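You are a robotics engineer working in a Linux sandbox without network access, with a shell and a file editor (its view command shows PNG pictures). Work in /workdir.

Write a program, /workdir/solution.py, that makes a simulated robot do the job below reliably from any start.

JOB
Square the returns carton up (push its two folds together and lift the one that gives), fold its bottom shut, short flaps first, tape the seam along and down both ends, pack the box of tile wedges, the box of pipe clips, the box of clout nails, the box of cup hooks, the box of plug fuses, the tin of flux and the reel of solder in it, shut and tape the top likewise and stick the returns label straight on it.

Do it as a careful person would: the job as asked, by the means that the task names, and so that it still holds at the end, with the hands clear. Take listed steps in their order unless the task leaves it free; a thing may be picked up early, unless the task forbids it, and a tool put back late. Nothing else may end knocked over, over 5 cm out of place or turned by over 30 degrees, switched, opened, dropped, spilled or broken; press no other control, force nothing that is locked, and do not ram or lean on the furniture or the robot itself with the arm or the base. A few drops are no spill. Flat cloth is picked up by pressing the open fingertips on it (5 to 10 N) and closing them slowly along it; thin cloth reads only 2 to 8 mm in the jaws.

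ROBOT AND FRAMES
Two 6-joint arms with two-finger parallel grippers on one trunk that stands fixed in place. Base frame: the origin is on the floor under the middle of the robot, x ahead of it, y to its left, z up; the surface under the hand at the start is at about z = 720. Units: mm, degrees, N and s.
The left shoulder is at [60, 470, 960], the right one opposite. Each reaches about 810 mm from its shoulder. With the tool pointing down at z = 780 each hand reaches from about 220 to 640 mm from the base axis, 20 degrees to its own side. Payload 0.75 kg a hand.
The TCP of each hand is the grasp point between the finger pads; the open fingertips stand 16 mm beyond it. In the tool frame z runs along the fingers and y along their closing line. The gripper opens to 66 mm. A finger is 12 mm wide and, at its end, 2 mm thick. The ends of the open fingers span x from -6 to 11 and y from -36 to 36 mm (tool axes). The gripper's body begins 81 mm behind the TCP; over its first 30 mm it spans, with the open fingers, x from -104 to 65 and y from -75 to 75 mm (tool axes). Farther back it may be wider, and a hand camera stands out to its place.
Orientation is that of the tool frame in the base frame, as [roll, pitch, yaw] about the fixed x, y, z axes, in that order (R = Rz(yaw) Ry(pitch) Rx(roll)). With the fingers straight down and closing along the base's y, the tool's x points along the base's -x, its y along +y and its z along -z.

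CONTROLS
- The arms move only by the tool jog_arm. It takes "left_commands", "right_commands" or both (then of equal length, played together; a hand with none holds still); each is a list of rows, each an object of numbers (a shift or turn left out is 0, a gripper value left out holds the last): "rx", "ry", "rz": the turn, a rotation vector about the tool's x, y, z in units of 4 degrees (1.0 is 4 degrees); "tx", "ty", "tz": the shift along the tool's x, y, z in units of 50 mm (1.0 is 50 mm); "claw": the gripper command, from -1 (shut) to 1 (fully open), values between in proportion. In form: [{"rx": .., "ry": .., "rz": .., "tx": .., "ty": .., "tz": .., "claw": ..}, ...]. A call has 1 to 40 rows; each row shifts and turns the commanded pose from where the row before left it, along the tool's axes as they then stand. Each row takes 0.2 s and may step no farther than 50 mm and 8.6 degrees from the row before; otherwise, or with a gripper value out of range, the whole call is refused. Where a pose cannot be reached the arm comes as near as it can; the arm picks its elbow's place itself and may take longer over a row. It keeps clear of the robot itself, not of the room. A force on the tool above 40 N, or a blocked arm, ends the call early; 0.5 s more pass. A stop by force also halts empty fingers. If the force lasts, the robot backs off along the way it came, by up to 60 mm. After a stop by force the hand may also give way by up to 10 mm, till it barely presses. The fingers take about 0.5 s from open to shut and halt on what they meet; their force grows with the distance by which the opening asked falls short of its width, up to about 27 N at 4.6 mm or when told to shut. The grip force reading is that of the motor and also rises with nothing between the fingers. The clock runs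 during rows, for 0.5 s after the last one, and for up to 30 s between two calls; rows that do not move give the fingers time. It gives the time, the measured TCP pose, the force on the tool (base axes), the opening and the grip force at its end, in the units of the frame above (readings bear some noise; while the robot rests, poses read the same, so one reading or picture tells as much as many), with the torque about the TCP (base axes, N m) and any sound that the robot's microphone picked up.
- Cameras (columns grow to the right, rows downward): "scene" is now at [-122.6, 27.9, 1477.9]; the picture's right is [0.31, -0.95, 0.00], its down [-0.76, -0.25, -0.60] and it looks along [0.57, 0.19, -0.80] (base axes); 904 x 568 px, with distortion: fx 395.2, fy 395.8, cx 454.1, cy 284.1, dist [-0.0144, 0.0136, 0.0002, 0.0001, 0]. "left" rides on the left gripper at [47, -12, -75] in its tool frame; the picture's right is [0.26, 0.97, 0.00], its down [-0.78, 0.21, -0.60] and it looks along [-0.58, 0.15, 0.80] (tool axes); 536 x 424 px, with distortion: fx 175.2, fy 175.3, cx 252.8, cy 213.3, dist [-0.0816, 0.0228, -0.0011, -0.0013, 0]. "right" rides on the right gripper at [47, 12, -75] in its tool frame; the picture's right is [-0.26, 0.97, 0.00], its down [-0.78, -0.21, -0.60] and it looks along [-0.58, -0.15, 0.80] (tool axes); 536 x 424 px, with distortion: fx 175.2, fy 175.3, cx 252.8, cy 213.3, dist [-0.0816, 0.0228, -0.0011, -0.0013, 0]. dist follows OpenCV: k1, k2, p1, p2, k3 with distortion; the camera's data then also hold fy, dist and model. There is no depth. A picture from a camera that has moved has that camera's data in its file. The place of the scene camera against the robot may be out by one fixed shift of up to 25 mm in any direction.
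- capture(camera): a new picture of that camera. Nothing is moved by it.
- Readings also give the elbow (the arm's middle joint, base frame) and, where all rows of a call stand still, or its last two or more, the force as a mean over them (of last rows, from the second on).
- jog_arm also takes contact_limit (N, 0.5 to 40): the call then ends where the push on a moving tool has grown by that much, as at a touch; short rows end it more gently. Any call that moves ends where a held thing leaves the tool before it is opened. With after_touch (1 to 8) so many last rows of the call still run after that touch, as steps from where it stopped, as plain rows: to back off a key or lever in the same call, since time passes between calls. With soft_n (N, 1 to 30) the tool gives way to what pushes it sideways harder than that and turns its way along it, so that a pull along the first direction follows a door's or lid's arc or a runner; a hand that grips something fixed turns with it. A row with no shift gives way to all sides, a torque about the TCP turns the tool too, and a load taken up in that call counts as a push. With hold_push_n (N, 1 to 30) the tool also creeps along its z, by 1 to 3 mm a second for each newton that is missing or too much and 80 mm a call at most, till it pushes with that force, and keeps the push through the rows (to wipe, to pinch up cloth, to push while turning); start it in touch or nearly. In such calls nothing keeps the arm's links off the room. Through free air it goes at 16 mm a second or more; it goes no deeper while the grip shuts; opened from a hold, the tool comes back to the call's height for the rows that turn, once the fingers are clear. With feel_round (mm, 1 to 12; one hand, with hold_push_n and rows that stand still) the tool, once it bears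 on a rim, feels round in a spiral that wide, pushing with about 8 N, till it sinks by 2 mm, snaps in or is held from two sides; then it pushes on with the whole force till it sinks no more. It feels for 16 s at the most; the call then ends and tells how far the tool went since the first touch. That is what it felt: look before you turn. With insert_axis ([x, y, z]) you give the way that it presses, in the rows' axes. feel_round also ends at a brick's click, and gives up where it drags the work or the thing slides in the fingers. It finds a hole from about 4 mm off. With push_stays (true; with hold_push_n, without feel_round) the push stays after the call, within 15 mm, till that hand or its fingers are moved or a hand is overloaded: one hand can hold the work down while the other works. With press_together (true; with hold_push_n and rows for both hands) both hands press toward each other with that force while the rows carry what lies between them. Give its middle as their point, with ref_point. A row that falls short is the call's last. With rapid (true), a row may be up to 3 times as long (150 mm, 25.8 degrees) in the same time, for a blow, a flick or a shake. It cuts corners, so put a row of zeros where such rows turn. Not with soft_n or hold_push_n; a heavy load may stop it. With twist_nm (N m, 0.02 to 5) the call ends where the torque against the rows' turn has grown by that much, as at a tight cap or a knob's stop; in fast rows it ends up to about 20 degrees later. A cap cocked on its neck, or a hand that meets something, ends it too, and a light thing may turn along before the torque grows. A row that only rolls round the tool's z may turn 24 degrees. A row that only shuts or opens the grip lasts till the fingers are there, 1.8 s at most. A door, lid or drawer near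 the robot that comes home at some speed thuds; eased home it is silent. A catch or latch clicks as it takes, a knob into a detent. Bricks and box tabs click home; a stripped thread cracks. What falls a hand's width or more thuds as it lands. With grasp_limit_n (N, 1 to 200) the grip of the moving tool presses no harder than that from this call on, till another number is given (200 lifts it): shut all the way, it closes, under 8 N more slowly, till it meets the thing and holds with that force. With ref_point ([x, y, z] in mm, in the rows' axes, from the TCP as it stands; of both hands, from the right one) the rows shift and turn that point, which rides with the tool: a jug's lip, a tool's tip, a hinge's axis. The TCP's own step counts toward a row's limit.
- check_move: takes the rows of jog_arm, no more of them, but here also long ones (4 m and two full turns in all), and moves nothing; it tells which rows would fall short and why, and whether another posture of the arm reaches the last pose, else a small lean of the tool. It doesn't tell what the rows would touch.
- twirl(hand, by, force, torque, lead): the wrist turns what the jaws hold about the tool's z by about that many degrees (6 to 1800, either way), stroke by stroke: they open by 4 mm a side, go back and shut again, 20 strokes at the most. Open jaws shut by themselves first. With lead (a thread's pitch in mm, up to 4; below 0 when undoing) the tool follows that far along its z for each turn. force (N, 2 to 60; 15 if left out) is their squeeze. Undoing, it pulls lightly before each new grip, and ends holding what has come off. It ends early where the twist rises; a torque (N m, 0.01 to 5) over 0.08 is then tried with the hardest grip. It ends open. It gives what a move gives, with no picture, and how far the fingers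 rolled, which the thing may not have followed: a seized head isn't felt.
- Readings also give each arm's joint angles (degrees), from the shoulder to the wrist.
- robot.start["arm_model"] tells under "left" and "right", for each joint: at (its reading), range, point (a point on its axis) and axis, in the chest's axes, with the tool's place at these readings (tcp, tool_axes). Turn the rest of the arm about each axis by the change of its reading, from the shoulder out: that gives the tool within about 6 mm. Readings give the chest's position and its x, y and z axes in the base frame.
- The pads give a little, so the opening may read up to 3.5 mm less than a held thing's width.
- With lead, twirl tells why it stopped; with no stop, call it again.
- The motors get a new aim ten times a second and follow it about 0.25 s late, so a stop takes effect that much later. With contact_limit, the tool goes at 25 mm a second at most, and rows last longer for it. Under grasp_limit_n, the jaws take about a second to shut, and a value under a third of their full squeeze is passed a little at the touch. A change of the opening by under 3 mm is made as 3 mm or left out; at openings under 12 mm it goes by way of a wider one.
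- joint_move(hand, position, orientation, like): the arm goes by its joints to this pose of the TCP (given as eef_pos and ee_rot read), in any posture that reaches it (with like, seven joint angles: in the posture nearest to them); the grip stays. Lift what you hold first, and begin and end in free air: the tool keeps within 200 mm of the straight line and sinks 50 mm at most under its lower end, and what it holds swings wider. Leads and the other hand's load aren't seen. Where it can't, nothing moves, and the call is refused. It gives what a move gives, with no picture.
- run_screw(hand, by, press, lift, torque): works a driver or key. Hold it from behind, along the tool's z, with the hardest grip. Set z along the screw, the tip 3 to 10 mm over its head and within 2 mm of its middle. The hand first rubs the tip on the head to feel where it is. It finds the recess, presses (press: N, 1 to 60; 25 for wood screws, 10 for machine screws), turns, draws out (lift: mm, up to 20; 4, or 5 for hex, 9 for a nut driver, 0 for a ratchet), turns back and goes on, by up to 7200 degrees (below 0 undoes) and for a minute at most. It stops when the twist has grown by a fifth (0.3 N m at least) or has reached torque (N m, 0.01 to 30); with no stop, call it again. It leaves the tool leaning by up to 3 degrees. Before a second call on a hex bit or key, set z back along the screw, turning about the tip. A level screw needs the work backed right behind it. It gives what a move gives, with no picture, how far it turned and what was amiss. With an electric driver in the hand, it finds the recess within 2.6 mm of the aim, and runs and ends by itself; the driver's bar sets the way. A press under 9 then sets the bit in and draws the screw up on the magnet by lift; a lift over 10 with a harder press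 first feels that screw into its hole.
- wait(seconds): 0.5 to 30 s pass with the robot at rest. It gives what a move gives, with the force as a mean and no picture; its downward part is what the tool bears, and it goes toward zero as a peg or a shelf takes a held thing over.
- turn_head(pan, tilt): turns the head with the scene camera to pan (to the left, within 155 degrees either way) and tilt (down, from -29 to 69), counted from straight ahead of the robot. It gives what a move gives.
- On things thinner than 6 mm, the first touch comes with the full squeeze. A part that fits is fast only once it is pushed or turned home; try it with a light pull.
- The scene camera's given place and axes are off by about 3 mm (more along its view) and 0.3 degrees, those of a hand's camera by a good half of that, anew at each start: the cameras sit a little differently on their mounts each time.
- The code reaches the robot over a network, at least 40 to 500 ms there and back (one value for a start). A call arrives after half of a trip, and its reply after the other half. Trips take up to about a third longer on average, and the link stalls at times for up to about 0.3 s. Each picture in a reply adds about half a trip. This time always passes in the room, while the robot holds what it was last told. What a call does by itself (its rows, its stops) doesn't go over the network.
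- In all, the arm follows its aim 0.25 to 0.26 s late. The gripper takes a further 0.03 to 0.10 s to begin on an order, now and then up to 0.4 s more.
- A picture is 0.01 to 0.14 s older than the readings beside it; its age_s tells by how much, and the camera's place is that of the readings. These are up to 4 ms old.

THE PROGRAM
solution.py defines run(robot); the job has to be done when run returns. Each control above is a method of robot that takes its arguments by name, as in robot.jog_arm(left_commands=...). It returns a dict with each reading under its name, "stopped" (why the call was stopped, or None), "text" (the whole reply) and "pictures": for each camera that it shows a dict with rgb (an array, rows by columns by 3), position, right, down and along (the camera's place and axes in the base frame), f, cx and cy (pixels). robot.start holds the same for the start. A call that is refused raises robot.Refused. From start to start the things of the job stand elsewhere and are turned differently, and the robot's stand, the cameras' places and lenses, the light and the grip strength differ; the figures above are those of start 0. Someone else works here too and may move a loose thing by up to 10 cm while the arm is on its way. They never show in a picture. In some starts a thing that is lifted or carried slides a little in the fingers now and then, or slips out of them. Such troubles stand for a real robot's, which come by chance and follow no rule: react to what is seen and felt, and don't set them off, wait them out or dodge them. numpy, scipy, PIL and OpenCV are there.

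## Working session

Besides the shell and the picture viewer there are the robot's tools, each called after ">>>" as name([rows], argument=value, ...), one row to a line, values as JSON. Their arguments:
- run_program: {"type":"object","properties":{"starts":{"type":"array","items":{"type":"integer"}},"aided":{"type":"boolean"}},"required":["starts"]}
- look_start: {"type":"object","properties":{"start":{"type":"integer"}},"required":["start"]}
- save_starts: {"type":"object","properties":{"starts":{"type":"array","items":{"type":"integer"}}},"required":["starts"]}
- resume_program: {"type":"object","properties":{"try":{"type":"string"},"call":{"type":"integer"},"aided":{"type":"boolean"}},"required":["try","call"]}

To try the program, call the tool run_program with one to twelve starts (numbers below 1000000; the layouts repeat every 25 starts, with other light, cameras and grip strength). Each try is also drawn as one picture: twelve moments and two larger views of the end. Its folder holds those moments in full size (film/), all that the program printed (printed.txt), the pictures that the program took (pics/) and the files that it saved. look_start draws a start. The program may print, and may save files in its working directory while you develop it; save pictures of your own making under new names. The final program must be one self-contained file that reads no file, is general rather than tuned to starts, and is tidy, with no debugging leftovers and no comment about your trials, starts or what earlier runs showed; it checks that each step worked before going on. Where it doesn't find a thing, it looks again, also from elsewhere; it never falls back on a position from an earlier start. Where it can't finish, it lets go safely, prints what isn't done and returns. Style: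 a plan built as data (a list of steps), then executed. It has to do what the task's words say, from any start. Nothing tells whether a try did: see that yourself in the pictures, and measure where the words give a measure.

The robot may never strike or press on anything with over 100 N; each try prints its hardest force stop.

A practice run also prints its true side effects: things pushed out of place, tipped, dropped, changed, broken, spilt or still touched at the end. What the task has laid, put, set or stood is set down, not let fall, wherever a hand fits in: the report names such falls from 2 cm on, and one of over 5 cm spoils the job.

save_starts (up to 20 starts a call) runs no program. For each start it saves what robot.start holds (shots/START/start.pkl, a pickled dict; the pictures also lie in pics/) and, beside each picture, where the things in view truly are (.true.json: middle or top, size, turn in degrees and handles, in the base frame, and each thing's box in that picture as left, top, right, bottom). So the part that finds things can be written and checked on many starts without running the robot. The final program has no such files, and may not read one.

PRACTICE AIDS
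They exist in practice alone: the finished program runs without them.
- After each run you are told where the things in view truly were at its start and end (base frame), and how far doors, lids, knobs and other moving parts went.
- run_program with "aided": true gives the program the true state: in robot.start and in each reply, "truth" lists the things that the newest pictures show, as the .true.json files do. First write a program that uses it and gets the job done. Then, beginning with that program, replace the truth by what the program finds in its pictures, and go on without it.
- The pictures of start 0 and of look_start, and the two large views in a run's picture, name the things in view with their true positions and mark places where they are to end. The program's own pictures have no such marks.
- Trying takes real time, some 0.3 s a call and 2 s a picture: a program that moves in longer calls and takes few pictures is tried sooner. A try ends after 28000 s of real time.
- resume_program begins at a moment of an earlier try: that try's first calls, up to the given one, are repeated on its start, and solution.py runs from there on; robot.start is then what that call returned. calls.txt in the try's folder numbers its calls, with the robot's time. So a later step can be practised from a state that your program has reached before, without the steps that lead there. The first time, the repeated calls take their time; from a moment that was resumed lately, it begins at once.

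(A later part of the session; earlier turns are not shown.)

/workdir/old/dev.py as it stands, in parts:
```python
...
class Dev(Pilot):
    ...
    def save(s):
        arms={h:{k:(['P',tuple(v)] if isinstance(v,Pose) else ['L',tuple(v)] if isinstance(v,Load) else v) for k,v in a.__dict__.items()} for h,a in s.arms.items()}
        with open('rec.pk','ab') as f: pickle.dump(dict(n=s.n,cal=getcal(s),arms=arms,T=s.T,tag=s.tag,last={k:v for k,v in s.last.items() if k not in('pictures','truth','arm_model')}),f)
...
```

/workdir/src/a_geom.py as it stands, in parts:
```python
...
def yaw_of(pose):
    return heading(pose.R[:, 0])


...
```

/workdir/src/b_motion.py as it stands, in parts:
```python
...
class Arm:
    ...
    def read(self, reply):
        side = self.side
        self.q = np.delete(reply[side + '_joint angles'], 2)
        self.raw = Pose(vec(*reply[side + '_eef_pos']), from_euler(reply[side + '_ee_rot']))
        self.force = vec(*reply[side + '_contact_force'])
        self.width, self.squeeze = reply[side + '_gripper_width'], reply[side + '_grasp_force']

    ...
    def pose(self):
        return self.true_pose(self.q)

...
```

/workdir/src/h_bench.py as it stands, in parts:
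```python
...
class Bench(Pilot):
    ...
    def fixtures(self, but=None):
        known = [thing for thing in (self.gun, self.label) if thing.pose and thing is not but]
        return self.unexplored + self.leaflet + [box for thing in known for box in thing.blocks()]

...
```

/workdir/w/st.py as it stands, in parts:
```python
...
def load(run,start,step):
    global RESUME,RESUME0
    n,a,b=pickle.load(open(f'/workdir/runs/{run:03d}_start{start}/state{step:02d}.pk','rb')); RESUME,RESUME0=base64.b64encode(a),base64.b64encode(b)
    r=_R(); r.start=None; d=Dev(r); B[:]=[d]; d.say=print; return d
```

```bash
cd /workdir; cat src/k_flaps.py; cat src/z_plan.py
```

```text
# ---------------------------------------------------------------- folding flaps

# A crease springs back by two fifths, so a short flap is tucked far in to stay out of the long flaps' way.
TUCKED, HELD, SPRUNG = 140, 105, 53


def flap_stations(carton, flap, way, blocks, along=0, later=()):
    """Shut fingers on a flap, for each fold, reach from the crease, gap and force of a way. They end clear of later blocks.

    Fingers that push an upright flap overhang it and bear on its edge. That presses the light carton down."""
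    hinge = carton.hinge(flap)
    leans, tilts, rolls = family(range(-20, 61, 10), range(-60, 61, 10), range(0, 360, 90)).T
    R = hinge.R @ np.array([rot_x(tilt) @ rot_y(lean) @ DOWN @ rot_z(roll) for lean, tilt, roll in zip(leans, tilts, rolls)])
    stations, centring = [], 50 * (flap in LONG) * np.sin(np.radians(tilts))[:, None] * hinge.R[:, 1]
    for fold, reach, gap, force in way:
        axes, board = carton.flap(flap, fold), [carton.flap_block(flap, fold)]
        avoid = [*carton.blocks(but=[flap]), *blocks, *(board if gap > 20 else ()), *(later if fold == way[-1][0] else ())]
        aside = way[-1][0] == 0 or flap in LONG and fold == 90
        steepest = 10 * (fold > 20) if flap == RIGHT else -10
        barred = leans > steepest if force and fold < 40 else (leans < (40 if flap == LEFT else 30)) & aside
        stations.append(Station(tips_at(axes @ (4 + gap, along, reach) + centring, R), SHUT, -force * axes.R[:, 0], avoid, board,
                                np.where(barred, np.inf, np.abs(tilts) / 100 + np.minimum(rolls, 1) * (way[-1][0] == TUCKED))))
    return stations


def folding(flap, last):
    """The way of fingers that fold a flap. Where the flap comes to lie on something, they end pressing the carton down."""
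    reaches, forces = {90: ((55, 55), (3, 8, 9, 18)), HELD: ((60, 30), (2, 4.5, 7, 15)), TUCKED: ((64, 45), (2, 4.5, 5, 5.5))}[last]
    folds = [*range(0, 90, 15), *(np.linspace(90, last, 4) if flap in SHORT else (82, 90))]
    way = [(fold, np.interp(fold, (55, 100), reaches), 12 * (fold == 0), np.interp(fold, (0, 15, 82, last), forces)) for fold in folds]
    return [(0, reaches[0], gap, 0) for gap in (55, 35)] + way


def check_folded(bench, side, flap, fold):
    """Feels whether a hand has got its flap as far as it should."""
    out, _, up = bench.carton.hinge(flap).local(bench.arms[side].pose @ (TIP * Z))
    if not -16 < math.degrees(math.atan2(4 - out, up)) % 360 - fold < (12 if flap in LONG else 25):
        raise Trouble('a flap does not go down')


def check_unmoved(bench, view):
    """Fingers that went their way have folded the flaps, unless the carton has gone with them."""
    before = bench.carton.pose
    bench.follow_carton(view)
    if norm(bench.carton.pose.p - before.p) > 30:
        raise Trouble('the carton has slid away from the fingers')


def fold_short_flaps(bench, last, along=0, later=()):
    """Tucks the near flap in and folds the far one, and holds them till their creases have set. Returns the hands' paths.

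    Hands that sink between the long flaps sway a little, to slip off an edge that they may have met."""
    carton = bench.carton
    paths = with_room(bench, lambda blocks: bench.plan_both(
        flap_stations(carton, NEAR, folding(NEAR, TUCKED), blocks),
        flap_stations(carton, FAR, folding(FAR, last), blocks, along, later), turn=15))
    bench.reach_for(*paths)
    bench.tread(paths, 1, -2, 6)
    bench.follow(6, **{path.side: [moved(path.side, path.knots[-3:-2], sway * carton.pose.R[:, 1])[0] for sway in (11, -11, 0)]
                       for path in paths[:1 + (last == TUCKED)]})
    bench.tread(paths, -2, None, 6)
    check_folded(bench, 'left', NEAR, TUCKED)
    check_folded(bench, 'right', FAR, last)
    bench.call('wait', seconds=26)
    return paths


def sweep(carton, flap):
    return [carton.flap_block(flap, fold) for fold in range(15, 91, 15)]


def fold_long_flap(bench, side, flap, places, later=()):
    """Folds a long flap at the first of some places along it where the hand has room. Returns the hand's path."""
    for along in places:
        with suppress(OutOfReach):
            path = bench.plan(side, flap_stations(bench.carton, flap, folding(flap, 90), bench.things(), along, later), turn=15)
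            break
    else:
        raise OutOfReach(f'the {side} hand cannot get at its long flap')
    bench.reach_for(path)
    bench.tread([path], 1, None, 6)
    check_folded(bench, side, flap, 90)
    return path


def fold_long_flaps(bench, places, way_out):
    """The left hand folds its flap and holds the carton by it. The right one then takes a way out and folds the other."""
    carton = bench.carton
    carton.folds.update(dict.fromkeys(SHORT, 90))
    left = fold_long_flap(bench, 'left', LEFT, places, sweep(carton, RIGHT))
    carton.folds[LEFT] = 90
    check_unmoved(bench, bench.capture('scene'))
    carton.folds[LEFT] = SPRUNG
    bench.follow(10, right=way_out)
    right = fold_long_flap(bench, 'right', RIGHT, (0, 25))
    carton.folds[RIGHT] = SPRUNG
    bench.call('wait', seconds=25)
    for path in (right, left):
        bench.retreat(path)
        bench.rest(path.side)
    check_unmoved(bench, bench.look())


def sight_flaps(bench):
    """Notes which of the long flaps have kept a fold."""
    carton, view = bench.carton, bench.look()
    seen = max((bench.sight_carton(view, shape=shape) for shape in family((0, SPRUNG), (0, SPRUNG))), key=lambda f: f.weight)
    carton.pose = seen.pose
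    carton.folds.update({flap: SPRUNG * (fold > 25) for flap, fold in zip(LONG, seen.shape)})


def fold_bottom(bench):
    """The empty carton needs a finger behind it while the first long flap is pushed."""
    carton = bench.carton
    if carton.folds[NEAR]:
        sight_flaps(bench)
    keep_site(bench, 0)
    if not carton.folds[NEAR]:
        bench.retreat(*fold_short_flaps(bench, TUCKED))
        carton.folds.update(dict.fromkeys(SHORT, 90))
        check_unmoved(bench, bench.look())
    backing = bench.plan('right', flap_stations(carton, RIGHT, [(0, 30, gap, 0) for gap in (45, 22, -1)], bench.things()))
    bench.reach_for(backing)
    bench.tread([backing], 1, None, 6)
    fold_long_flaps(bench, (0,), backing.knots[::-1])


def fold_top(bench):
    """Over the wares only the near short flap can be tucked in; the far one is held down till a long flap covers it.

    That flap is pushed close to the hold, or the carton would swing round it."""
    carton, way_out = bench.carton, []
    if carton.folds[NEAR]:
        sight_flaps(bench)
    keep_site(bench, 2)
    if not carton.folds[LEFT] and not carton.folds[RIGHT]:
        near, far = fold_short_flaps(bench, HELD, -35, sweep(carton, LEFT))
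        bench.retreat(near)
        way_out = slack(far.knots[-1:])
        for shift in ((0, 0, 35), (-5, 10, 25), (-5, 10, 30), (0, 10, 30)):
            way_out += moved('right', way_out[-1:], carton.pose.R @ shift)
    fold_long_flaps(bench, (-45, -30, -15, 0), way_out)


def check_flaps(bench):
    sight_flaps(bench)
    if not all(bench.carton.folds.values()):
        raise Trouble('a long flap has not kept its fold')


# ---------------------------------------------------------------- moving the carton between both hands

def squeezing_paths(bench, blocks, height, start, way, force):
    """Open fingertips press on both long walls and take the axes between them from a start along a way."""
    hull = bench.carton.hull()
    moments = [(start, 35, 0), (start, 10, 0), *((axes, 0, force) for axes in (start, *way)), (way[-1], 10, 0), (way[-1], 35, 0)]
    slopes, rolls = family(range(-50, 51, 10), (0, 180)).T

    def stations(s):
        R = np.array([rot_x(s * slope) @ frame(-s * Y, y=X) @ rot_z(roll) for slope, roll in zip(slopes, rolls)])
        return [Station(axes @ tips_at((0, s * (HALF_WIDTH + 2 + gap), 0), R), OPEN, -s * push * axes.R[:, 1], blocks + [TOP],
                        [Block(axes.ahead(hull.half[2] - height), hull.half)], np.abs(slopes) / 60)
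                for axes, gap, push in moments]

    return bench.plan_both(stations(-1), stations(1), turn=26 if len(way) > 4 else None)


def turn_over(bench):
    carton, site, height = bench.carton, work_sites(bench)[1], 105

    def paths_for(blocks):
        start, end = carton.pose.shifted(height * Z), site.shifted((carton.top - height) * Z)
        plans = []
        for sense in (1, -1):
            way = [start.shifted(up * Z) for up in (40, 80)]
            way += [carton.pose.toward(site, angle / 180) @ Pose(215 * Z, rot_y(sense * angle)) for angle in range(0, 181, 15)]
            way += [end @ Pose(up * Z, rot_y(180)) for up in (90, 50, 15, -2)]
            with suppress(OutOfReach):
                plans.append(squeezing_paths(bench, blocks, height, start, way, 12))
        if not plans:
            raise OutOfReach('the hands cannot turn the carton over')
        return min(plans, key=lambda paths: sum(path.cost for path in paths))

    if carton.top == UPRIGHT:
        return keep_site(bench, 1)
    bench.review()
    make_room(bench, ground(Carton(site, UPRIGHT).body(), 15))
    paths = with_room(bench, paths_for)
    bench.reach_for(*paths)
    bench.tread(paths, 1, None, 10, 4)
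    bench.carton = Carton(site, UPRIGHT)
    bench.reserved = joined(ground(bench.carton.body(), 35), *(ground(box, 45) for box in bench.gun.blocks()))


def draw(bench, goal):
    """Draws the open carton along its seam, with the fingertips inside its far wall."""
    start = bench.carton.pose
    leans, tilts, rolls = family(range(25, 51, 5), range(-24, 25, 8), (0, 180)).T
    R = np.array([rot_x(tilt) @ rot_y(lean) @ PLUMB @ rot_z(roll) for lean, tilt, roll in zip(leans, tilts, rolls)])
    way = [(-85, 215, 0), (-85, 150, 0), (-98, 86, 0), (-114, 86, 6)]
    stations = []
    for pose, (x, z, force) in zip([start] * 4 + [goal] * 4, way + way[::-1]):
        there = Carton(pose, UPRIGHT)
        avoid = [there.flap_block(flap) for flap in (NEAR, *LONG)] if force else there.blocks()
        stations.append(Station(pose @ tips_at((x, 0, z), R), 40, -force * pose.R[:, 0], avoid + bench.things(), there.blocks(),
                                np.abs(tilts) / 30))
    side = min(SIDES, key=lambda side: bench.rate(side, stations).min())
    path = bench.plan(side, stations)
    bench.reach_for(path)
    bench.tread([path], 1, None, 8)
    bench.carton.pose = goal
    bench.follow_carton(bench.look())


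def slide(bench, site):
    """Slides the carton between both hands. Bottom up and empty, a firm squeeze would skew it; full, it slips lengthwise."""
    carton = bench.carton
    height, force = (75, 14) if carton.top == UPRIGHT else (120, 4)
    make_room(bench, joined(*(ground(Carton(carton.pose.toward(site, f), UPRIGHT).body(), 5) for f in (0.5, 1))))
    along = carton.pose.local(site.p)[0]
    if along < -20 and carton.top == UPRIGHT and not any(carton.folds.values()):
        with suppress(OutOfReach):
            draw(bench, carton.pose @ slid(along, 0, 0))
    start, end = carton.pose.shifted(height * Z), site.shifted(height * Z)
    paths = with_room(bench, lambda blocks: squeezing_paths(bench, blocks, height, start, [start.toward(end, 0.5), end], force))
    bench.reach_for(*paths)
    bench.tread(paths, 1, None, 8, 4)
    carton.pose = site


def off_site(bench, number, leeway):
    site, pose = work_sites(bench)[number], bench.carton.pose
    return norm(site.p - pose.p) > leeway or site.angle_to(pose) > leeway / 3


def keep_site(bench, number, *things):
    """Looks at the table, and slides the carton to one of its sites unless it stands there."""
    bench.review(*things)
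    if off_site(bench, number, 27):
        slide(bench, work_sites(bench)[number])
        bench.review(*things)


def check_site(bench, number):
    bench.review()
    if off_site(bench, number, 45):
        raise Trouble('the carton does not stand where it should')


# ---------------------------------------------------------------- the plan

Step = namedtuple('Step', 'words act check tries', defaults=(5,))
PLAN = [
    Step('find the things', survey, check_survey, 3),
    Step('clear the working room', clear_table, check_cleared, 10),
    Step('lay the flat carton where it can open', lay_out, check_laid_out),
    Step('square the carton up', square, check_square),
    Step('stand it bottom up', stand, partial(check_site, number=0)),
    Step('fold the bottom shut', fold_bottom, check_flaps),
    Step('tape the bottom', tape, check_tape),
    Step('turn the carton over', turn_over, partial(check_site, number=1)),
    *(Step(f'pack the {row[0]}', partial(pack, number=i), partial(check_packed, number=i), 8) for i, row in enumerate(WARES)),
    Step('slide the carton clear of the robot', partial(keep_site, number=2), partial(check_site, number=2)),
    Step('fold the top shut', fold_top, check_flaps),
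    Step('tape the top', tape, check_tape),
    Step('stick the label on', stick_label, check_label),
    Step('press the label down', press_label, check_label_straight, 2),
    Step('leave the tape gun in its place', settle_gun, check_gun),
]


def back_out(bench, side):
    """Takes a hand out of touch: the gun straight up, anything else back the way it came."""
    arm = bench.arms[side]
    if arm.held and arm.width < arm.held.width - 8:
        arm.held.thing.near = arm.pose.p
        arm.load, arm.held = NO_LOAD, None
    if not arm.held and arm.load is not LABEL_LOAD and arm.opening == SHUT and arm.width > 1.5:
        bench.grip(**{side: min(arm.width + 16, OPEN)})
    apart = np.array([np.abs(q - arm.aim).sum() for q in arm.trail or [arm.aim]])
    trail = arm.trail[:1 + np.argmax(apart < apart.min() + 3)]
    if arm.load is GUN_LOAD:
        bench.move(10, right=arm.goal.shifted(max(0, 1000 - arm.goal.p[2], 40) * Z))
    elif len(trail) > 1:
        bench.follow(14, **{side: [Knot(q) for q in trail[::-1]]})


def recover(bench):
    """Gets both hands free and empty after something has gone wrong."""
    for side in sorted(SIDES[::-1], key=lambda side: bench.arms[side].held is not None) * 3:
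        with suppress(Trouble, bench.robot.Refused):
            back_out(bench, side)
            if bench.arms[side].held:
                put_back(bench, side)
            bench.rest(side)


def carry_out(bench, step):
    """Does a step and checks it, again if need be. Tells whether it worked."""
    for _ in range(step.tries):
        try:
            step.act(bench)
            step.check(bench)
            return True
        except (Trouble, bench.robot.Refused) as trouble:
            print(f'{step.words}: {trouble}')
            recover(bench)
    return False


def lower(bench, side):
    """Sets what a hand holds down on the nearest free spot of the table."""
    arm = bench.arms[side]
    thing, tool, home, width = arm.held
    for shift in sorted(family(range(-150, 151, 30), range(-150, 151, 30), (0,)), key=norm)[1:]:
        footprint = joined(*(ground(box, 5) for box in thing.blocks(home.shifted(shift))))
        inside = np.all((footprint.centres[:, :2] > bench.low) & (footprint.centres[:, :2] < bench.high))
        if inside and gap_to_blocks(footprint, bench.obstacles()) > 0:
            arm.held = Held(thing, tool.shifted(shift), home.shifted(shift), width)
            with suppress(OutOfReach):
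                return put_back(bench, side)


def give_up(bench):
    """Lets go of whatever a hand still has, low over where it came from, and takes the hands clear."""
    recover(bench)
    with suppress(Trouble, bench.robot.Refused):
        if bench.right.load is LABEL_LOAD:
            return_label(bench)
        for side, arm in bench.arms.items():
            if arm.held:
                lower(bench, side)
    recover(bench)


def run(robot):
    bench = Bench(robot)
    for number, step in enumerate(PLAN):
        if not carry_out(bench, step):
            give_up(bench)
            print('Not done:', '; '.join(later.words for later in PLAN[number:]))
            return
    print('The job is done.')
```

```bash
cd /workdir; cat src/e_carton.py; cat w/st.py; cat w/b.sh; cat w/lg.sh
```

```text
# ---------------------------------------------------------------- the carton

HALF_LENGTH, HALF_WIDTH, BOARD, FLAP = 122.0, 87.0, 4.0, 86.0
BOTTOM_UP, UPRIGHT = 189.0, 105.0
NEAR, FAR, LEFT, RIGHT = 0, 180, -90, 90
SHORT, LONG = (NEAR, FAR), (LEFT, RIGHT)
HALF_TUBE = 137.0


class Tube:
    """The carton lying open-ended on a long wall. Its pose lies under that wall's middle, with x away from the robot.

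    The short walls rise by an angle from the right: 0 is flat and 90 square."""

    def __init__(self, pose, angle):
        self.pose, self.angle = pose, angle

    def hull(self):
        c, s = cos_sin(self.angle)
        return block(self.pose, (-HALF_TUBE, -122 - 170 * max(c, 0), 0), (HALF_TUBE, 122 - 170 * min(c, 0), 10 + 168 * s))


class Carton:
    """The standing carton. Its pose lies on the table under its middle, with x along the seam and toward the robot.

    An upper flap is named by the heading of its wall in those axes. Its fold is 0 upright and 90 shut."""

    def __init__(self, pose, top):
        self.pose, self.top = pose, top
        self.folds = dict.fromkeys(SHORT + LONG, 0.0)

    def hinge(self, flap):
        """Axes in the middle of a flap's crease: x outward, z up."""
        out, height = (HALF_LENGTH, self.top - 6) if flap in SHORT else (HALF_WIDTH, self.top - 2)
        return self.pose @ Pose(rot_z(flap) @ vec(out, 0, height), rot_z(flap))

    def flap(self, flap, fold):
        """Axes of a folded flap: x out of its outer face, z from the crease to its edge."""
        return self.hinge(flap) @ turned(rot_y(-fold))

    def flap_block(self, flap, fold=None):
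        half = HALF_WIDTH - 4 if flap in SHORT else HALF_LENGTH - 1
        return block(self.flap(flap, self.folds[flap] if fold is None else fold), (-2, -half, 0), (2, half, FLAP))

    def walls(self):
        return [block(self.hinge(flap), (-2, -half, -self.top), (2, half, 0))
                for flaps, half in ((SHORT, HALF_WIDTH), (LONG, HALF_LENGTH)) for flap in flaps]

    def blocks(self, but=()):
        return self.walls() + [self.flap_block(flap) for flap in self.folds if flap not in but]

    def body(self, above=0):
        return block(self.pose, (-HALF_LENGTH - 2, -HALF_WIDTH - 2, 0), (HALF_LENGTH + 2, HALF_WIDTH + 2, self.top + above))

    def hull(self):
        return self.body(max(FLAP * max(cos_sin(fold)[0], 0) for fold in self.folds.values()))
# load(run,start,step) -> Dev bench at that state (offline)
exec(open('/workdir/w/lib.py').read())
import base64
LAST=ONCE=0; RESUME=RESUME0=b''
os.chdir('/workdir/w/dry'); exec(open('/workdir/src/dev.py').read())
def load(run,start,step):
    global RESUME,RESUME0
    n,a,b=pickle.load(open(f'/workdir/runs/{run:03d}_start{start}/state{step:02d}.pk','rb')); RESUME,RESUME0=base64.b64encode(a),base64.b64encode(b)
    r=_R(); r.start=None; d=Dev(r); B[:]=[d]; d.say=print; return d
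#!/bin/bash
# b.sh LAST ONCE [RUNDIR STEP] : build a dev solution.py (stop after step LAST; ONCE=max tries or 0; resume at STEP)
cd /workdir
python3 - "$@" <<'Q'
import sys,pickle,base64,glob,os
a=b=''
if len(sys.argv)>3:
    d=sorted(glob.glob(f'runs/{sys.argv[3]}*'))[-1]; n,a,b=pickle.load(open(f'{d}/state{int(sys.argv[4]):02d}.pk','rb')); a,b=(base64.b64encode(x).decode() for x in(a,b)); print('resume',d[5:],'call',n)
src=''.join(open(f).read() for f in sorted(glob.glob('src/[a-z]_*.py')))+f'\nLAST,ONCE={sys.argv[1]},{sys.argv[2]}\nRESUME={a!r}\nRESUME0={b!r}\n'+open('src/dev.py').read()+(open(os.environ['EXP']).read() if os.environ.get('EXP') else '')
compile(src,'solution.py','exec'); open('solution.py','w').write(src)
Q
python3 - <<'Q'
import os,pickle,runpy
os.chdir('/workdir/w/dry'); G=runpy.run_path('/workdir/solution.py')
class R: start=pickle.load(open('/workdir/shots/7/start.pkl','rb'))
G['Dev'](R)
Q
#!/bin/bash
# lg.sh RUN[:START] [STEP]
IFS=: read a b <<< "$1"
R=$(ls -d /workdir/runs/$(printf %03d $a)_start${b:-*} | tail -1)
sed -E 's/ (bbf|btf|fbf|ftf|lbf|ltf|rbf|rtf)=-?[01]\b//g; s/ w0//g; s/ r[01] / /g; s/ t0//; s/  +/ /g; s/; the commanded pose.*//' $R/log.txt | awk -v s="$2" '/^== /{on=($2==s)} s==""||on' | grep -v "${V:-travel\|feel_t\|back_out\|grip [LR]\|^ \[[0-9]*[slr]\]$}" | cut -c1-${W:-170}
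```

```bash
cd /workdir; cat src/i_wares.py
```

```text
# ---------------------------------------------------------------- handling the wares

LEANS = range(-10, 46, 5)
PLUMB = frame(-Z, x=X)
FLOOR = 2 * BOARD
RISE = Z + 0.35 * X  # up from the table, and clear of the robot's slab
Grasp = namedtuple('Grasp', 'cost side take give')
Slot = namedtuple('Slot', 'enter x y z')
Held = namedtuple('Held', 'thing tool home width')


def ground(box, margin):
    """Balls that cover the table under a block and a margin round it."""
    ticks = [np.linspace(-half, half, 2 + int(half / 12)) for half in box.half]
    points = np.unique(np.round((box.pose @ family(*ticks))[:, :2] / 12), axis=0) * 12
    return Balls(np.column_stack([points, np.full(len(points), TABLE + 18)]), np.full(len(points), margin + 6.0))


def room_of(bench, *paths):
    """The room near the table that the arms take on some paths."""
    centres, radii = joined(*(bench.swept(path.side, path.knots) for path in paths))
    low = centres[:, 2] - radii < TABLE + 50
    return Balls(centres[low], radii[low] + 8)


def lies_in(room, ware, pose=None):
    return len(room.radii) > 0 and gap_to_blocks(room, ware.blocks(pose)) < 0


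def tips_on(ware, point, R):
    """Tool poses with the fingertips on a point of a ware's axis.

    On a round ware leaning fingers go on beyond it, to meet its rim at the widest; else it would slip out ahead."""
    beyond = ware.round * (ware.size[2] - 5 - ware.grip)
    return tips_at(point + beyond * (Z - R[..., 2] / R[..., 2:, 2]), R)


def table_stations(ware, pose, blocks):
    """The way down to a ware on the table, for each lean of the hand and each way of turning it.

    For a hand that leans much the way slants too, as the shoulder cannot lift a heavy ware straight up from far off."""
    ways = family(LEANS, range(0, 360, 15), (0,)) if ware.round else family(LEANS, (0, 180), range(-16, 17, 8))
    R = np.array([pose.R @ rot_z(yaw) @ rot_x(tilt) @ rot_y(lean) @ PLUMB for lean, yaw, tilt in ways])
    grip, cost = pose @ (0, 0, ware.grip) + np.abs(ways[:, 2:]) / 4 * Z, np.abs(ways) @ (0.01, 0, 0.1)
    rise = Z - np.clip((ways[:, :1] - 20) / 25, 0, 1) * R[:, :, 2] * (X + Y)
    return [Station(tips_on(ware, grip + up * rise, R), ware.opening, NO_PUSH, blocks, (), cost) for up in (90, 45, 20, 0)]


def slot_stations(ware, carton, slot):
    """The way down into a slot of the carton, along it and a little up again."""
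    leans, tilts, yaws = family(LEANS, range(-24, 25, 4), range(-20, 21, 10) if ware.round else (-4, 0, 4)).T
    R = np.array([carton.pose.R @ rot_z(yaw) @ rot_x(tilt) @ rot_y(lean) @ PLUMB for lean, tilt, yaw in zip(leans, tilts, yaws)])
    tilts = np.radians(np.abs(tilts))
    grip = (ware.grip * np.cos(tilts) + ware.size[1] / 2 * np.sin(tilts))[:, None] * Z
    way = [(slot.enter, z) for z in (205, 150, 100, slot.z + 30, slot.z + 5)] + [(slot.x, slot.z + up) for up in (4, 0, 28)]
    return [Station(tips_on(ware, carton.pose @ (x, slot.y, z) + grip, R), ware.size[1] + 6, NO_PUSH, carton.blocks(), (),
                    tilts + np.abs(yaws) / 100) for x, z in way]


def free_slots(bench, ware):
    """Where a ware may go: two rows of two boxes, pushed to the far end, and on them the small box and the round things.

    That leaves the near end free for bending its flap in."""
    number, before = bench.wares.index(ware), [w for w in bench.wares if w.slot]
    rows = [row for row in (1, -1) if number not in (1, 3, 6) or not bench.wares[number - 1].slot
            or bench.wares[number - 1].slot.y * row < 0]
    if number < 4:
        return [Slot(*((-45, -55), (32, 9))[number // 2], 38 * row, FLOOR) for row in rows]
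    below = {row: [w.size[2] for w in before[:4] if w.slot.y * row > 0] or [34, 32] for row in rows}
    if number == 4:
        return [Slot(-40, -55, 32 * row, FLOOR + below[row][0]) for row in rows]
    return [Slot(0, 0, 32 * row, FLOOR + below[row][-1] + 2) for row in rows]


class Choices:
    """Stations with their cost for one hand, by the hand's lean."""

    def __init__(self, bench, side, stations):
        self.side, self.stations = side, stations
        self.rates = bench.rate(side, stations).reshape(len(LEANS), -1)
        self.best = self.rates.min(1)

    def at(self, lean):
        return picked(self.stations, [lean * self.rates.shape[1] + self.rates[lean].argmin()])

    def to(self, give):
        """The best grasp that serves both these stations and others."""
        lean = (self.best + give.best).argmin()
        return Grasp(self.best[lean] + give.best[lean], self.side, self.at(lean), give.at(lean))


class Packing:
    """The ways of putting a ware into the carton from places on the table."""

    def __init__(self, bench, ware, carton):
        self.bench, self.ware, self.blocks = bench, ware, bench.things(ware) + [carton.body(FLAP)]
        self.gives = [(slot, Choices(bench, side, slot_stations(ware, carton, slot)))
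                      for side in SIDES for slot in free_slots(bench, ware)]

    def takes(self, pose):
        return {side: Choices(self.bench, side, table_stations(self.ware, pose, self.blocks)) for side in SIDES}

    def best(self, pose):
        """The best grasp from a pose, and its slot."""
        takes = self.takes(pose)
        return min(((takes[give.side].to(give), slot) for slot, give in self.gives), key=lambda pair: pair[0].cost)


def parking_places(bench, ware, side, room):
    """Poses on the known table that are clear of some room and of other things, the handiest first."""
    spots = family(*(np.arange(a + 28, b - 27, 18) for a, b in zip(bench.low, bench.high)), (TABLE + 18,))
    out = np.linalg.norm(spots[:, :2] - SHOULDER[side][:2], axis=1)
    spots, out = spots[out < 700], out[out < 700]
    poses, outline = [], family((-1, 0, 1), (-1, 1), (0,)) * (ware.size / 2 - 10) + (ware.size[2] - 28) * Z
    for turn in (0,) if ware.round else (0, 30, -30, 60, -60, 90):
        R = np.array([rot_z(heading(spot - SHOULDER[side]) + turn) for spot in spots])
        balls = Balls(spots[:, None] + outline @ R.swapaxes(1, 2), np.full(len(outline), 10.0))
        gap = gap_to_blocks(balls, [*bench.obstacles(ware), block(WORLD, (0, -900, 0), (200, 900, 900))])
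        inside = (distance.cdist(balls.centres.reshape(-1, 3), room.centres) < room.radii + 18).any(1)
        free = (gap > 24) & ~inside.reshape(len(spots), -1).any(1)
        worth = np.abs(out - 420) / 3 - np.minimum(gap, 40) + abs(turn) / 3 - spots[:, 1] * SIGN[side] / 8
        poses += [(w, Pose(spot - 18 * Z, axes)) for w, spot, axes in zip(worth[free], spots[free], R[free])]
    return [pose for _, pose in sorted(poses, key=lambda pair: pair[0])]


def park(bench, ware, packing, room):
    """Moves a ware out of some room, to a place from which it can be packed. Tells whether there was a way."""
    blocks, found = bench.obstacles(ware), []
    for side in SIDES:
        take = Choices(bench, side, table_stations(ware, ware.pose, blocks))
        if take.best.min() == math.inf:
            continue
        places = parking_places(bench, ware, side, room)
        for pose in places[:20] + places[20::max(1, len(places) // 40)]:
            grasp = take.to(Choices(bench, side, table_stations(ware, pose, blocks)))
            cost = grasp.cost < math.inf and grasp.cost + packing.best(pose)[0].cost
            if cost and cost < math.inf:
                found.append((cost + 0.05 * len(found), grasp, pose))
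            if len(found) >= 6:
                break
        if found:
            _, grasp, pose = min(found, key=lambda row: row[0])
            convey(bench, ware, grasp, pose)
            bench.review()
            return True
    return False


def awkwardness(side, point):
    """How far a spot of the table lies beyond a hand's easy reach, or too close to the robot's slab."""
    return max(norm((point - SHOULDER[side])[:2]) - 540, 0) + 2 * max(270 - point[0], 0)


def drag(bench, ware, room):
    """Draws a ware to where it is easier to grip, with the fingertips pressed on it. Tells whether it could."""
    plans, radius, fixed = [], norm(ware.size[:2]) / 2 - 5, bench.fixtures() + [bench.carton.hull()]
    tightest = min(gap_to_blocks(Balls(ware.pose @ [(0, 0, 18)], vec(radius)), fixed), 0)
    for side, bearing, length in itertools.product(SIDES, range(0, 360, 15), range(30, 151, 20)):
        shift = length * rot_z(bearing)[:, 0]
        end = ware.pose.shifted(shift)
        before, after = (awkwardness(side, pose.p) for pose in (ware.pose, end))
        lane = Balls(ware.pose @ (0, 0, 18) + np.linspace(0.2, 1, 9)[:, None] * shift, np.full(9, radius))
        on_top = np.all(end.p[:2] > bench.low + 25) and end.p[1] < bench.high[1] - 25
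        if after + 25 < before < 220 and on_top and gap_to_blocks(lane, fixed) > tightest:
            blockers = [w for w in bench.loose(ware) if lies_in(lane, w)]
            cost = max(after, 40) + length / 5 + 150 * len(blockers) + 40 * lies_in(room, ware, end)
            plans.append((cost, side, shift, lane, blockers))
    for _, side, shift, lane, blockers in sorted(plans, key=lambda row: row[0])[:12]:
        ways = family(range(-30, 31, 15), range(10, 51, 5), (0, 90, 180, 270))
        R = np.array([rot_z(heading(SHOULDER[side] - ware.pose.p) + yaw) @ rot_y(lean) @ PLUMB @ rot_z(roll)
                      for yaw, lean, roll in ways])
        spot, press = ware.pose @ (0, 0, ware.size[2]), 2.5 * unit(shift) - 6 * Z
        way = [(50 * Z, NO_PUSH), (15 * Z, NO_PUSH), (3 * Z, -6 * Z), *((3 * Z + f * shift, press) for f in (0.3, 0.65, 1)),
               (15 * Z + shift, NO_PUSH), (50 * Z + shift, NO_PUSH)]
        blocks, cost = bench.obstacles(ware), ways[:, 1] / 60 + ways[:, 2] % 180 / 300
        try:
            path = bench.plan(side, [Station(tips_at(spot + d, R), SHUT, push, blocks, (), cost) for d, push in way])
        except OutOfReach:
            continue
        if blockers:
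            return clear(bench, joined(room, lane), blockers)
        bench.rest(other(side))
        bench.reach_for(path)
        bench.follow(7, **{side: path.knots[1:]})
        ware.pose, ware.near = None, ware.pose.p + shift / 2
        bench.review()
        return True
    return False


def clear(bench, room, wares):
    """Moves some wares to places outside some room. Tells whether it moved any."""
    upright = isinstance(bench.carton, Carton) and bench.carton.top == UPRIGHT
    site = bench.carton if upright else Carton(work_sites(bench)[1], UPRIGHT)
    room = joined(room, bench.reserved)
    for means in (lambda w: park(bench, w, Packing(bench, w, site), room), lambda w: drag(bench, w, room)):
        if any(means(ware) for ware in wares):
            return True
    return False


def make_room(bench, room, also=()):
    """Clears some room of wares, and moves some others too if it can."""
    places = {ware: ware.pose.p for ware in also}
    for _ in range(16):
        wares = [ware for ware in bench.loose()
                 if lies_in(room, ware) or ware in places and norm(ware.pose.p - places[ware]) < 10]
        if not wares:
            return
        if not clear(bench, room, wares):
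            break
    if any(lies_in(room, ware) for ware in wares):
        raise Trouble('a ware cannot be moved out of the way')


def with_room(bench, planner):
    """The paths that a planner finds among given blocks. Wares that leave it none are moved first."""
    try:
        return planner(bench.things())
    except OutOfReach:
        make_room(bench, room_of(bench, *planner(bench.fixtures())))
        return planner(bench.things())


def convey(bench, ware, grasp, place):
    """Picks a ware up and sets it down in a Slot or at a pose on the table."""
    side, arm, before = grasp.side, bench.arms[grasp.side], ware.pose
    release = len(grasp.give) - isinstance(place, Slot)
    bench.rest(other(side))
    bench.reach_for(bench.plan(side, grasp.take))
    ware.pose = bench.confirm(ware, bench.capture(side))
    if ware.round:
        ware.pose = Pose(ware.pose.p, before.R)
    change = ware.pose @ before.inverse()
    down = bench.plan(side, [s._replace(poses=change @ s.poses, avoid=()) for s in grasp.take], stay=True).knots
    bench.follow(12, **{side: down})
    bench.grip(**{side: SHUT})
    if not -9 < arm.width - ware.size[1] < 4:
        ware.lose()
        raise Trouble(f'the grip has missed the {ware.name}')
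    outline = ware.pose @ (family((-1, 0, 1), (-1, 1), (0, 2)) * (ware.size / 2 - 10) + 10 * Z)
    arm.load = Load(np.column_stack([arm.goal.local(outline), np.full(len(outline), 12)]), 1.5, TIP * Z, TIP * Z, None)
    arm.held, ware.pose = Held(ware, arm.goal, ware.pose, arm.width), None
    bench.follow(12, **{side: slack(down[-2::-1])})
    knots = slack(bench.plan(side, grasp.give, load=NO_LOAD).knots)
    bench.travel(side, knots[0].q, bench.obstacles())
    bench.follow(10, **{side: knots[1:release]})
    miss = arm.pose.p - arm.goal.p
    if arm.width < ware.size[1] - 9 or norm(miss) > 16:
        raise Trouble(f'the {ware.name} has not got to its place')
    ware.slot, ware.pose = (place, arm.held.home) if isinstance(place, Slot) else (None, place)
    arm.load, arm.held = NO_LOAD, None
    bench.grip(**{side: ware.size[1] + 8})
    bench.follow(14, **{side: knots[release:] + knots[2::-1]})


def pack(bench, number):
    ware = bench.wares[number]
    if ware.slot:
        return
    keep_site(bench, 1)
    for _ in range(5):
        packing = Packing(bench, ware, bench.carton)
        grasp, slot = packing.best(ware.pose)
        if grasp.cost < 6:
            break
        if park(bench, ware, packing, bench.reserved) or grasp.cost == math.inf and free_up(bench, ware):
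            continue
        break
    if grasp.cost == math.inf:
        raise Trouble(f'no hand can bring the {ware.name} into the carton')
    convey(bench, ware, grasp, slot)


def free_up(bench, ware):
    """Makes a ware easier to take, by moving its neighbours away or else drawing it nearer. Tells whether it could."""
    for side in SIDES:
        try:
            path = bench.plan(side, table_stations(ware, ware.pose, bench.fixtures() + [bench.carton.hull()]), beside=[None])
        except OutOfReach:
            continue
        room = room_of(bench, path)
        if clear(bench, room, [w for w in bench.loose(ware) if lies_in(room, w)]):
            return True
    return drag(bench, ware, bench.reserved)


def check_packed(bench, number):
    """The ware was felt in the jaws down to its slot. It must also have left its place on the table."""
    ware = bench.wares[number]
    view = bench.review()
    seen = bench.sight(ware, [view])
    if seen.seen > 0.6 and seen.quality > 3 * POOR:
        ware.slot = None
        raise Trouble(f'the {ware.name} still lies on the table')


def swivelled(tool, shift, opening, blocks=()):
    """A shifted tool pose that may swivel a little, to keep the wrist off its straight posture."""
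    yaws = vec(0, 3, -3, 6, -6)
    return Station(stack([Pose(tool.p + shift, rot_z(yaw) @ tool.R) for yaw in yaws]), opening, NO_PUSH, blocks, (), np.abs(yaws) / 5)


def put_back(bench, side):
    """Sets what a hand holds down where it belongs."""
    arm = bench.arms[side]
    thing, tool, home, width = arm.held
    opening = min(width + 28, OPEN)
    down = [swivelled(tool, up * RISE, SHUT) for up in (80, 55, 30, 15, 0)]
    away = [swivelled(tool, f * (65 * Z - 15 * tool.R[:, 2]), opening) for f in (0.25, 0.5, 0.75, 1)]
    path = bench.plan(side, down + away, load=NO_LOAD)
    bench.reach_for(path)
    bench.tread([path], 1, 5, 6)
    arm.load, arm.held, thing.pose = NO_LOAD, None, home
    bench.tread([path], 4, 5, 6)
    bench.grip(**{side: opening})
    bench.tread([path], 5, None, 10)
```

```bash
cd /workdir; sed -n '/^def opening_place/,$p' src/j_tube.py; W=150 w/lg.sh 97:144 1 | head -50
```

```text
def opening_place(bench):
    """The nearest pose at which the flat carton can be opened, and the room that it takes on its way and there."""
    now = bench.carton.pose
    room = opening_room(bench, now, 0)
    if room:
        return now, room
    yaw = yaw_of(now)
    moves = family(range(-60, 121, 15), range(-90, 121, 15), (0, -yaw / 2, -yaw))
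    for x, y, turn in sorted(moves, key=lambda move: norm(move * (1, 1, 2))):
        pose = Pose(now.p + (x, y, 0), rot_z(yaw + turn))
        lane = joined(*(ground(Tube(now.toward(pose, f), 2).hull(), 4) for f in (0.35, 0.7)))
        room = gap_to_blocks(lane, bench.fixtures()) > 0 and opening_room(bench, pose, 12)
        if room:
            return pose, joined(room, lane)
    raise Trouble('there is no room to open the carton')


def clear_table(bench):
    """Moves the wares away that lie where the carton is to be worked on, or that no hand could take from beside it."""
    bench.review()
    bottom, packing, _ = work_sites(bench)
    bodies = [ground(Carton(bottom.toward(packing, f), UPRIGHT).body(), 25) for f in (0, 0.5, 1)]
    gun = [ground(box, 45) for box in bench.gun.blocks()]
    bench.reserved = joined(*bodies, *gun)
    blocks = bench.fixtures() + [block(packing, (-134, -99, 0), (134, 99, UPRIGHT + FLAP))]

    def can_take(ware, blocks):
        return any(bench.rate(side, table_stations(ware, ware.pose, blocks)).min() < 3 for side in SIDES)

    shut_in = [ware for ware in bench.loose() if not can_take(ware, blocks) and can_take(ware, bench.fixtures())]
    make_room(bench, joined(opening_place(bench)[1], *bodies), shut_in)


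def check_cleared(bench):
    bench.review()
    if any(lies_in(ground(Carton(site, UPRIGHT).body(), 5), ware) for site in work_sites(bench)[:2] for ware in bench.loose()):
        raise Trouble('a ware still lies where the carton is to stand')


def lay_out(bench):
    """Draws the flat carton, with both hands pressed on it, to where it can be opened."""
    bench.review()
    pose, room = opening_place(bench)
    now = bench.carton.pose
    if pose is now:
        return
    make_room(bench, room)
    now = bench.carton.pose
    leans = family(range(-20, 31, 10), range(-30, 31, 10), (0, 90, 180, 270))
    R = np.array([rot_y(-pitch) @ rot_x(tilt) @ DOWN @ rot_z(roll) for pitch, tilt, roll in leans])

    def stations(spot, blocks):
        pull = 3 * unit(pose @ spot - now @ spot)
        way = [(0, 50, NO_PUSH), (0, 12, NO_PUSH), (0, 2, -6 * Z), *((f, 2, pull - 6 * Z) for f in (0.1, 0.4, 0.7, 1)),
               (1, 12, NO_PUSH), (1, 50, NO_PUSH)]
        return [Station(tips_at(now.toward(pose, f) @ spot + up * Z, R), SHUT, push, blocks, (),
                        np.abs(leans[:, :2]).sum(1) / 60) for f, up, push in way]

    paths = with_room(bench, lambda blocks: bench.plan_both(stations(vec(-10, 70, 8), blocks), stations(vec(-10, -210, 11), blocks)))
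    bench.reach_for(*paths)
    bench.tread(paths, 1, None, 7)
    bench.carton.pose = pose


def check_laid_out(bench):
    bench.review()
    if not opening_room(bench, bench.carton.pose, 0):
        raise Trouble('the flat carton does not lie where it can be opened')
== 1 clear the working room n=58 t=129 cpu=45
 [59s] bw=178
 carton 273,-42,16 -> 273,-42,17 0 q0.94
 hand sees box of pipe clips q0.50 221,204,88 -> 222,204,87 err 2,1,-1
63 convey L 226,207,754 e -1,2,1 F 0,0,2 w66
65 convey L 226,207,843 e -1,2,0 F 0,0,-5 w49
67 convey L 553,182,763 e 3,1,13 F -4,2,14 w49
69 convey L 549,184,840 e -1,3,0 F 0,-1,-2 w56
 [71s] C 273,-42,722 y-73 bw=178
 carton 273,-42,17 -> 273,-42,17 1 q0.94
74 drag R 280,114,804 e -3,-2,-1 F 3,5,-2
 [76s] C 273,-42,722 y-73 bw=178
 carton 273,-42,17 -> 273,-42,17 1 q0.94
 find box of plug fuses 1 283,122,13 q0.72 err 3,0,0
 find box of plug fuses 2 283,122,12 q0.69 err 3,0,-1
!! clear the working room: a ware cannot be moved out of the way
 [81s] C 273,-42,722 y-73 bw=178
 carton 273,-42,17 -> 273,-43,17 0 q0.94
!! clear the working room: a ware cannot be moved out of the way
 [82s] C 273,-42,722 y-73 bw=178
 carton 273,-43,17 -> 273,-43,17 0 q0.94
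!! clear the working room: a ware cannot be moved out of the way
 [83s] C 273,-42,722 y-73 bw=178
 carton 273,-43,17 -> 273,-43,17 0 q0.94
!! clear the working room: a ware cannot be moved out of the way
 [84s] C 273,-42,722 y-73 bw=178
 carton 273,-43,17 -> 273,-42,17 0 q0.94
 hand sees box of cup hooks q0.61 319,246,49 -> 320,245,49 err 4,0,0
88 convey L 319,246,745 e -2,1,0 F 1,0,2 w61
90 convey L 319,245,836 e -2,0,1 F 0,1,-4 w44
92 convey L 279,254,746 e -2,1,1 F -1,2,4 w44
94 convey L 279,253,835 e -2,0,0 F 0,0,-3 w53
 [96s] C 273,-42,722 y-73 bw=178
 carton 273,-42,17 -> 273,-42,17 0 q0.94
!! clear the working room: a ware cannot be moved out of the way
 [97s] C 273,-42,722 y-73 bw=178
 carton 273,-42,17 -> 273,-42,17 1 q0.94
!! clear the working room: a ware cannot be moved out of the way
 [98s] C 273,-42,722 y-73 bw=178
 carton 273,-42,17 -> 273,-42,17 0 q0.94
!! clear the working room: a ware cannot be moved out of the way
 [99s] C 273,-42,722 y-73 bw=178
 carton 273,-42,17 -> 273,-42,17 1 q0.94
!! clear the working room: a ware cannot be moved out of the way
 [100s] C 273,-42,722 y-73 bw=178
 carton 273,-42,17 -> 273,-43,17 0 q0.94
!! clear the working room: a ware cannot be moved out of the way
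 [101s] C 273,-42,722 y-73 bw=178
 carton 273,-43,17 -> 273,-42,17 0 q0.94
!! clear the working room: a ware cannot be moved out of the way
```

```bash
cd /workdir; ls runs/097_start144 | head -30; ls runs/097_start144/pics | head; cat > w/t70.py <<'Q'
exec(open('/workdir/w/st.py').read())
b=load(97,144,1)
for w in b.wares: print(w.name, np.round(w.pose.p), round(yaw_of(w.pose)), w.size)
print('gun',np.round(b.gun.pose.p),yaw_of(b.gun.pose)); print(b.low,b.high)
for f in b.fixtures(): print(np.round(f.pose.p),np.round(f.half))
Q
python3 w/t70.py; cat w/z.py | head -30
```

```text
c006_scene.pkl
c008_left.pkl
c010_left.pkl
c012_left.pkl
c014_left.pkl
c016_left.pkl
c018_left.pkl
c020_left.pkl
c022_left.pkl
c024_left.pkl
c026_left.pkl
c028_left.pkl
c030_left.pkl
c033_right.pkl
c035_right.pkl
c037_right.pkl
c039_right.pkl
c041_right.pkl
c043_right.pkl
c045_right.pkl
c047_right.pkl
c049_right.pkl
c051_right.pkl
c053_right.pkl
c055_right.pkl
c057_scene.pkl
c058_scene.pkl
c059_scene.pkl
c062_left.pkl
c071_scene.pkl
000_left.json
000_left.png
000_right.json
000_right.png
000_scene.json
000_scene.png
007_scene.json
007_scene.png
009_left.json
009_left.png
box of tile wedges [494. 272. 720.] 169 [75. 50. 36.]
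box of pipe clips [221. 204. 720.] 88 [75. 48. 34.]
box of clout nails [403. 255. 720.] 95 [70. 45. 32.]
box of cup hooks [319. 246. 720.] 49 [70. 45. 28.]
box of plug fuses [344. 160. 720.] 13 [60. 40. 22.]
tin of flux [310. 339. 720.] 107 [52. 52. 34.]
reel of solder [562.  60. 720.] 35 [52. 52. 28.]
gun [ 250. -432.  720.] 14.848503970814807
[ 109.09 -458.98] [607.82 368.26]
[782. 162. 813.] [100. 438. 165.]
[ 260. -429.  742.] [70. 12. 22.]
[ 371. -374.  748.] [56. 55. 28.]
[ 462. -395.  748.] [34. 29. 28.]
[ 597. -364.  758.] [70. 60. 38.]
# z.py RUN[:start] cols px width point|gun|left|right pats... : upright zoomed views -> w/m.jpg ; a pat like 5:216 switches the start
exec(open('/workdir/w/lib.py').read())
def zoom(v,P,width,px,g=0.7):
    d=unit(P-v.pose.p); r=unit(np.cross(d,Z)); dn=np.cross(d,r); a=np.linspace(-width/2,width/2,px)[:,None]
    im=sample(v.rgb,v.project(grid(P,a*r,a*dn)),cv2.INTER_CUBIC)[:,:,::-1]; im=(255*(im/255.)**g).astype(np.uint8).copy()
    cv2.putText(im,f'{v.n}{v.camera[0]}',(3,14),0,0.5,(0,255,255),1); return im
if __name__=='__main__':
    run,cols,px,width,pt=sys.argv[1],int(sys.argv[2]),int(sys.argv[3]),float(sys.argv[4]),sys.argv[5]; rig=fakerig(); ims=[]
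    rn,_,st=run.partition(':')
    for pat in sys.argv[6:]:
        if ':' in pat: st,pat=pat.split(':')
        d=f'/workdir/runs/{int(rn):03d}_start{st}' if st else int(rn)
        for v in getviews(rig,d,'%03d_*'%int(pat) if pat.isdigit() else pat):
            if pt.startswith('gun'):
                P=rig.right.true_pose(v.joints['right'])@tips_at((60,0,-22),rot_y(-32)@DOWN).inverse()@(225,-24,0)
            elif pt in SIDES: P=rig.arms[pt].true_pose(v.joints[pt])@(0,0,16)
            else: P=vec(*map(float,pt.split(',')))
            ims.append(zoom(v,P,width,px))
    tile(ims,cols)
```

```bash
cd /workdir; python3 -c "
from PIL import Image
im=Image.open('runs/097_start144/pics/000_scene.png'); im.save('w/m.jpg')"; sed -n '/^def opening_room/,/^def opening_place/p' src/j_tube.py; sed -n '/^def work_sites/,$p' src/h_bench.py
```

```text
def opening_room(bench, pose, spare):
    """The room that the carton and the hands need to square it at a pose and stand it up; None if that cannot be done."""
    fixtures, hulls = bench.fixtures(), [Tube(pose, angle).hull() for angle in (2, OVERBENT)]
    room = joined(*(ground(hull, 4 + spare) for hull in hulls))
    if gap_to_blocks(room, fixtures + [UNDER_SLAB]) < 0:
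        return None
    try:
        paths = squaring_paths(bench, Tube(pose, 2), fixtures)
        if min(path.room for path in paths) < spare / 2:
            return None
        path, swept = standing_path(bench, Tube(pose, 92), fixtures)
    except OutOfReach:
        return None
    if max(p.cost for p in (*paths, path)) > 2.2 - spare / 20:
        return None
    flat, leaning = ground(hulls[0], 10), ground(block(pose, (-HALF_TUBE, 0, 0), (HALF_TUBE, 160, 0)), 10)
    return joined(flat, leaning, swept, room_of(bench, *paths, path))


def opening_place(bench):
def work_sites(bench):
    """Where the carton stands to have its bottom shut, to be packed and to have its top shut."""
    x = bench.low[0] + 125
    packing = on_table(max(x, 345), np.interp(x, (345, 420), (-25, 20)), np.interp(x, (345, 420), (160, 150)))
    return on_table(max(x, 389), -62, 163), packing, on_table(max(x, 412), -55, 152)
```

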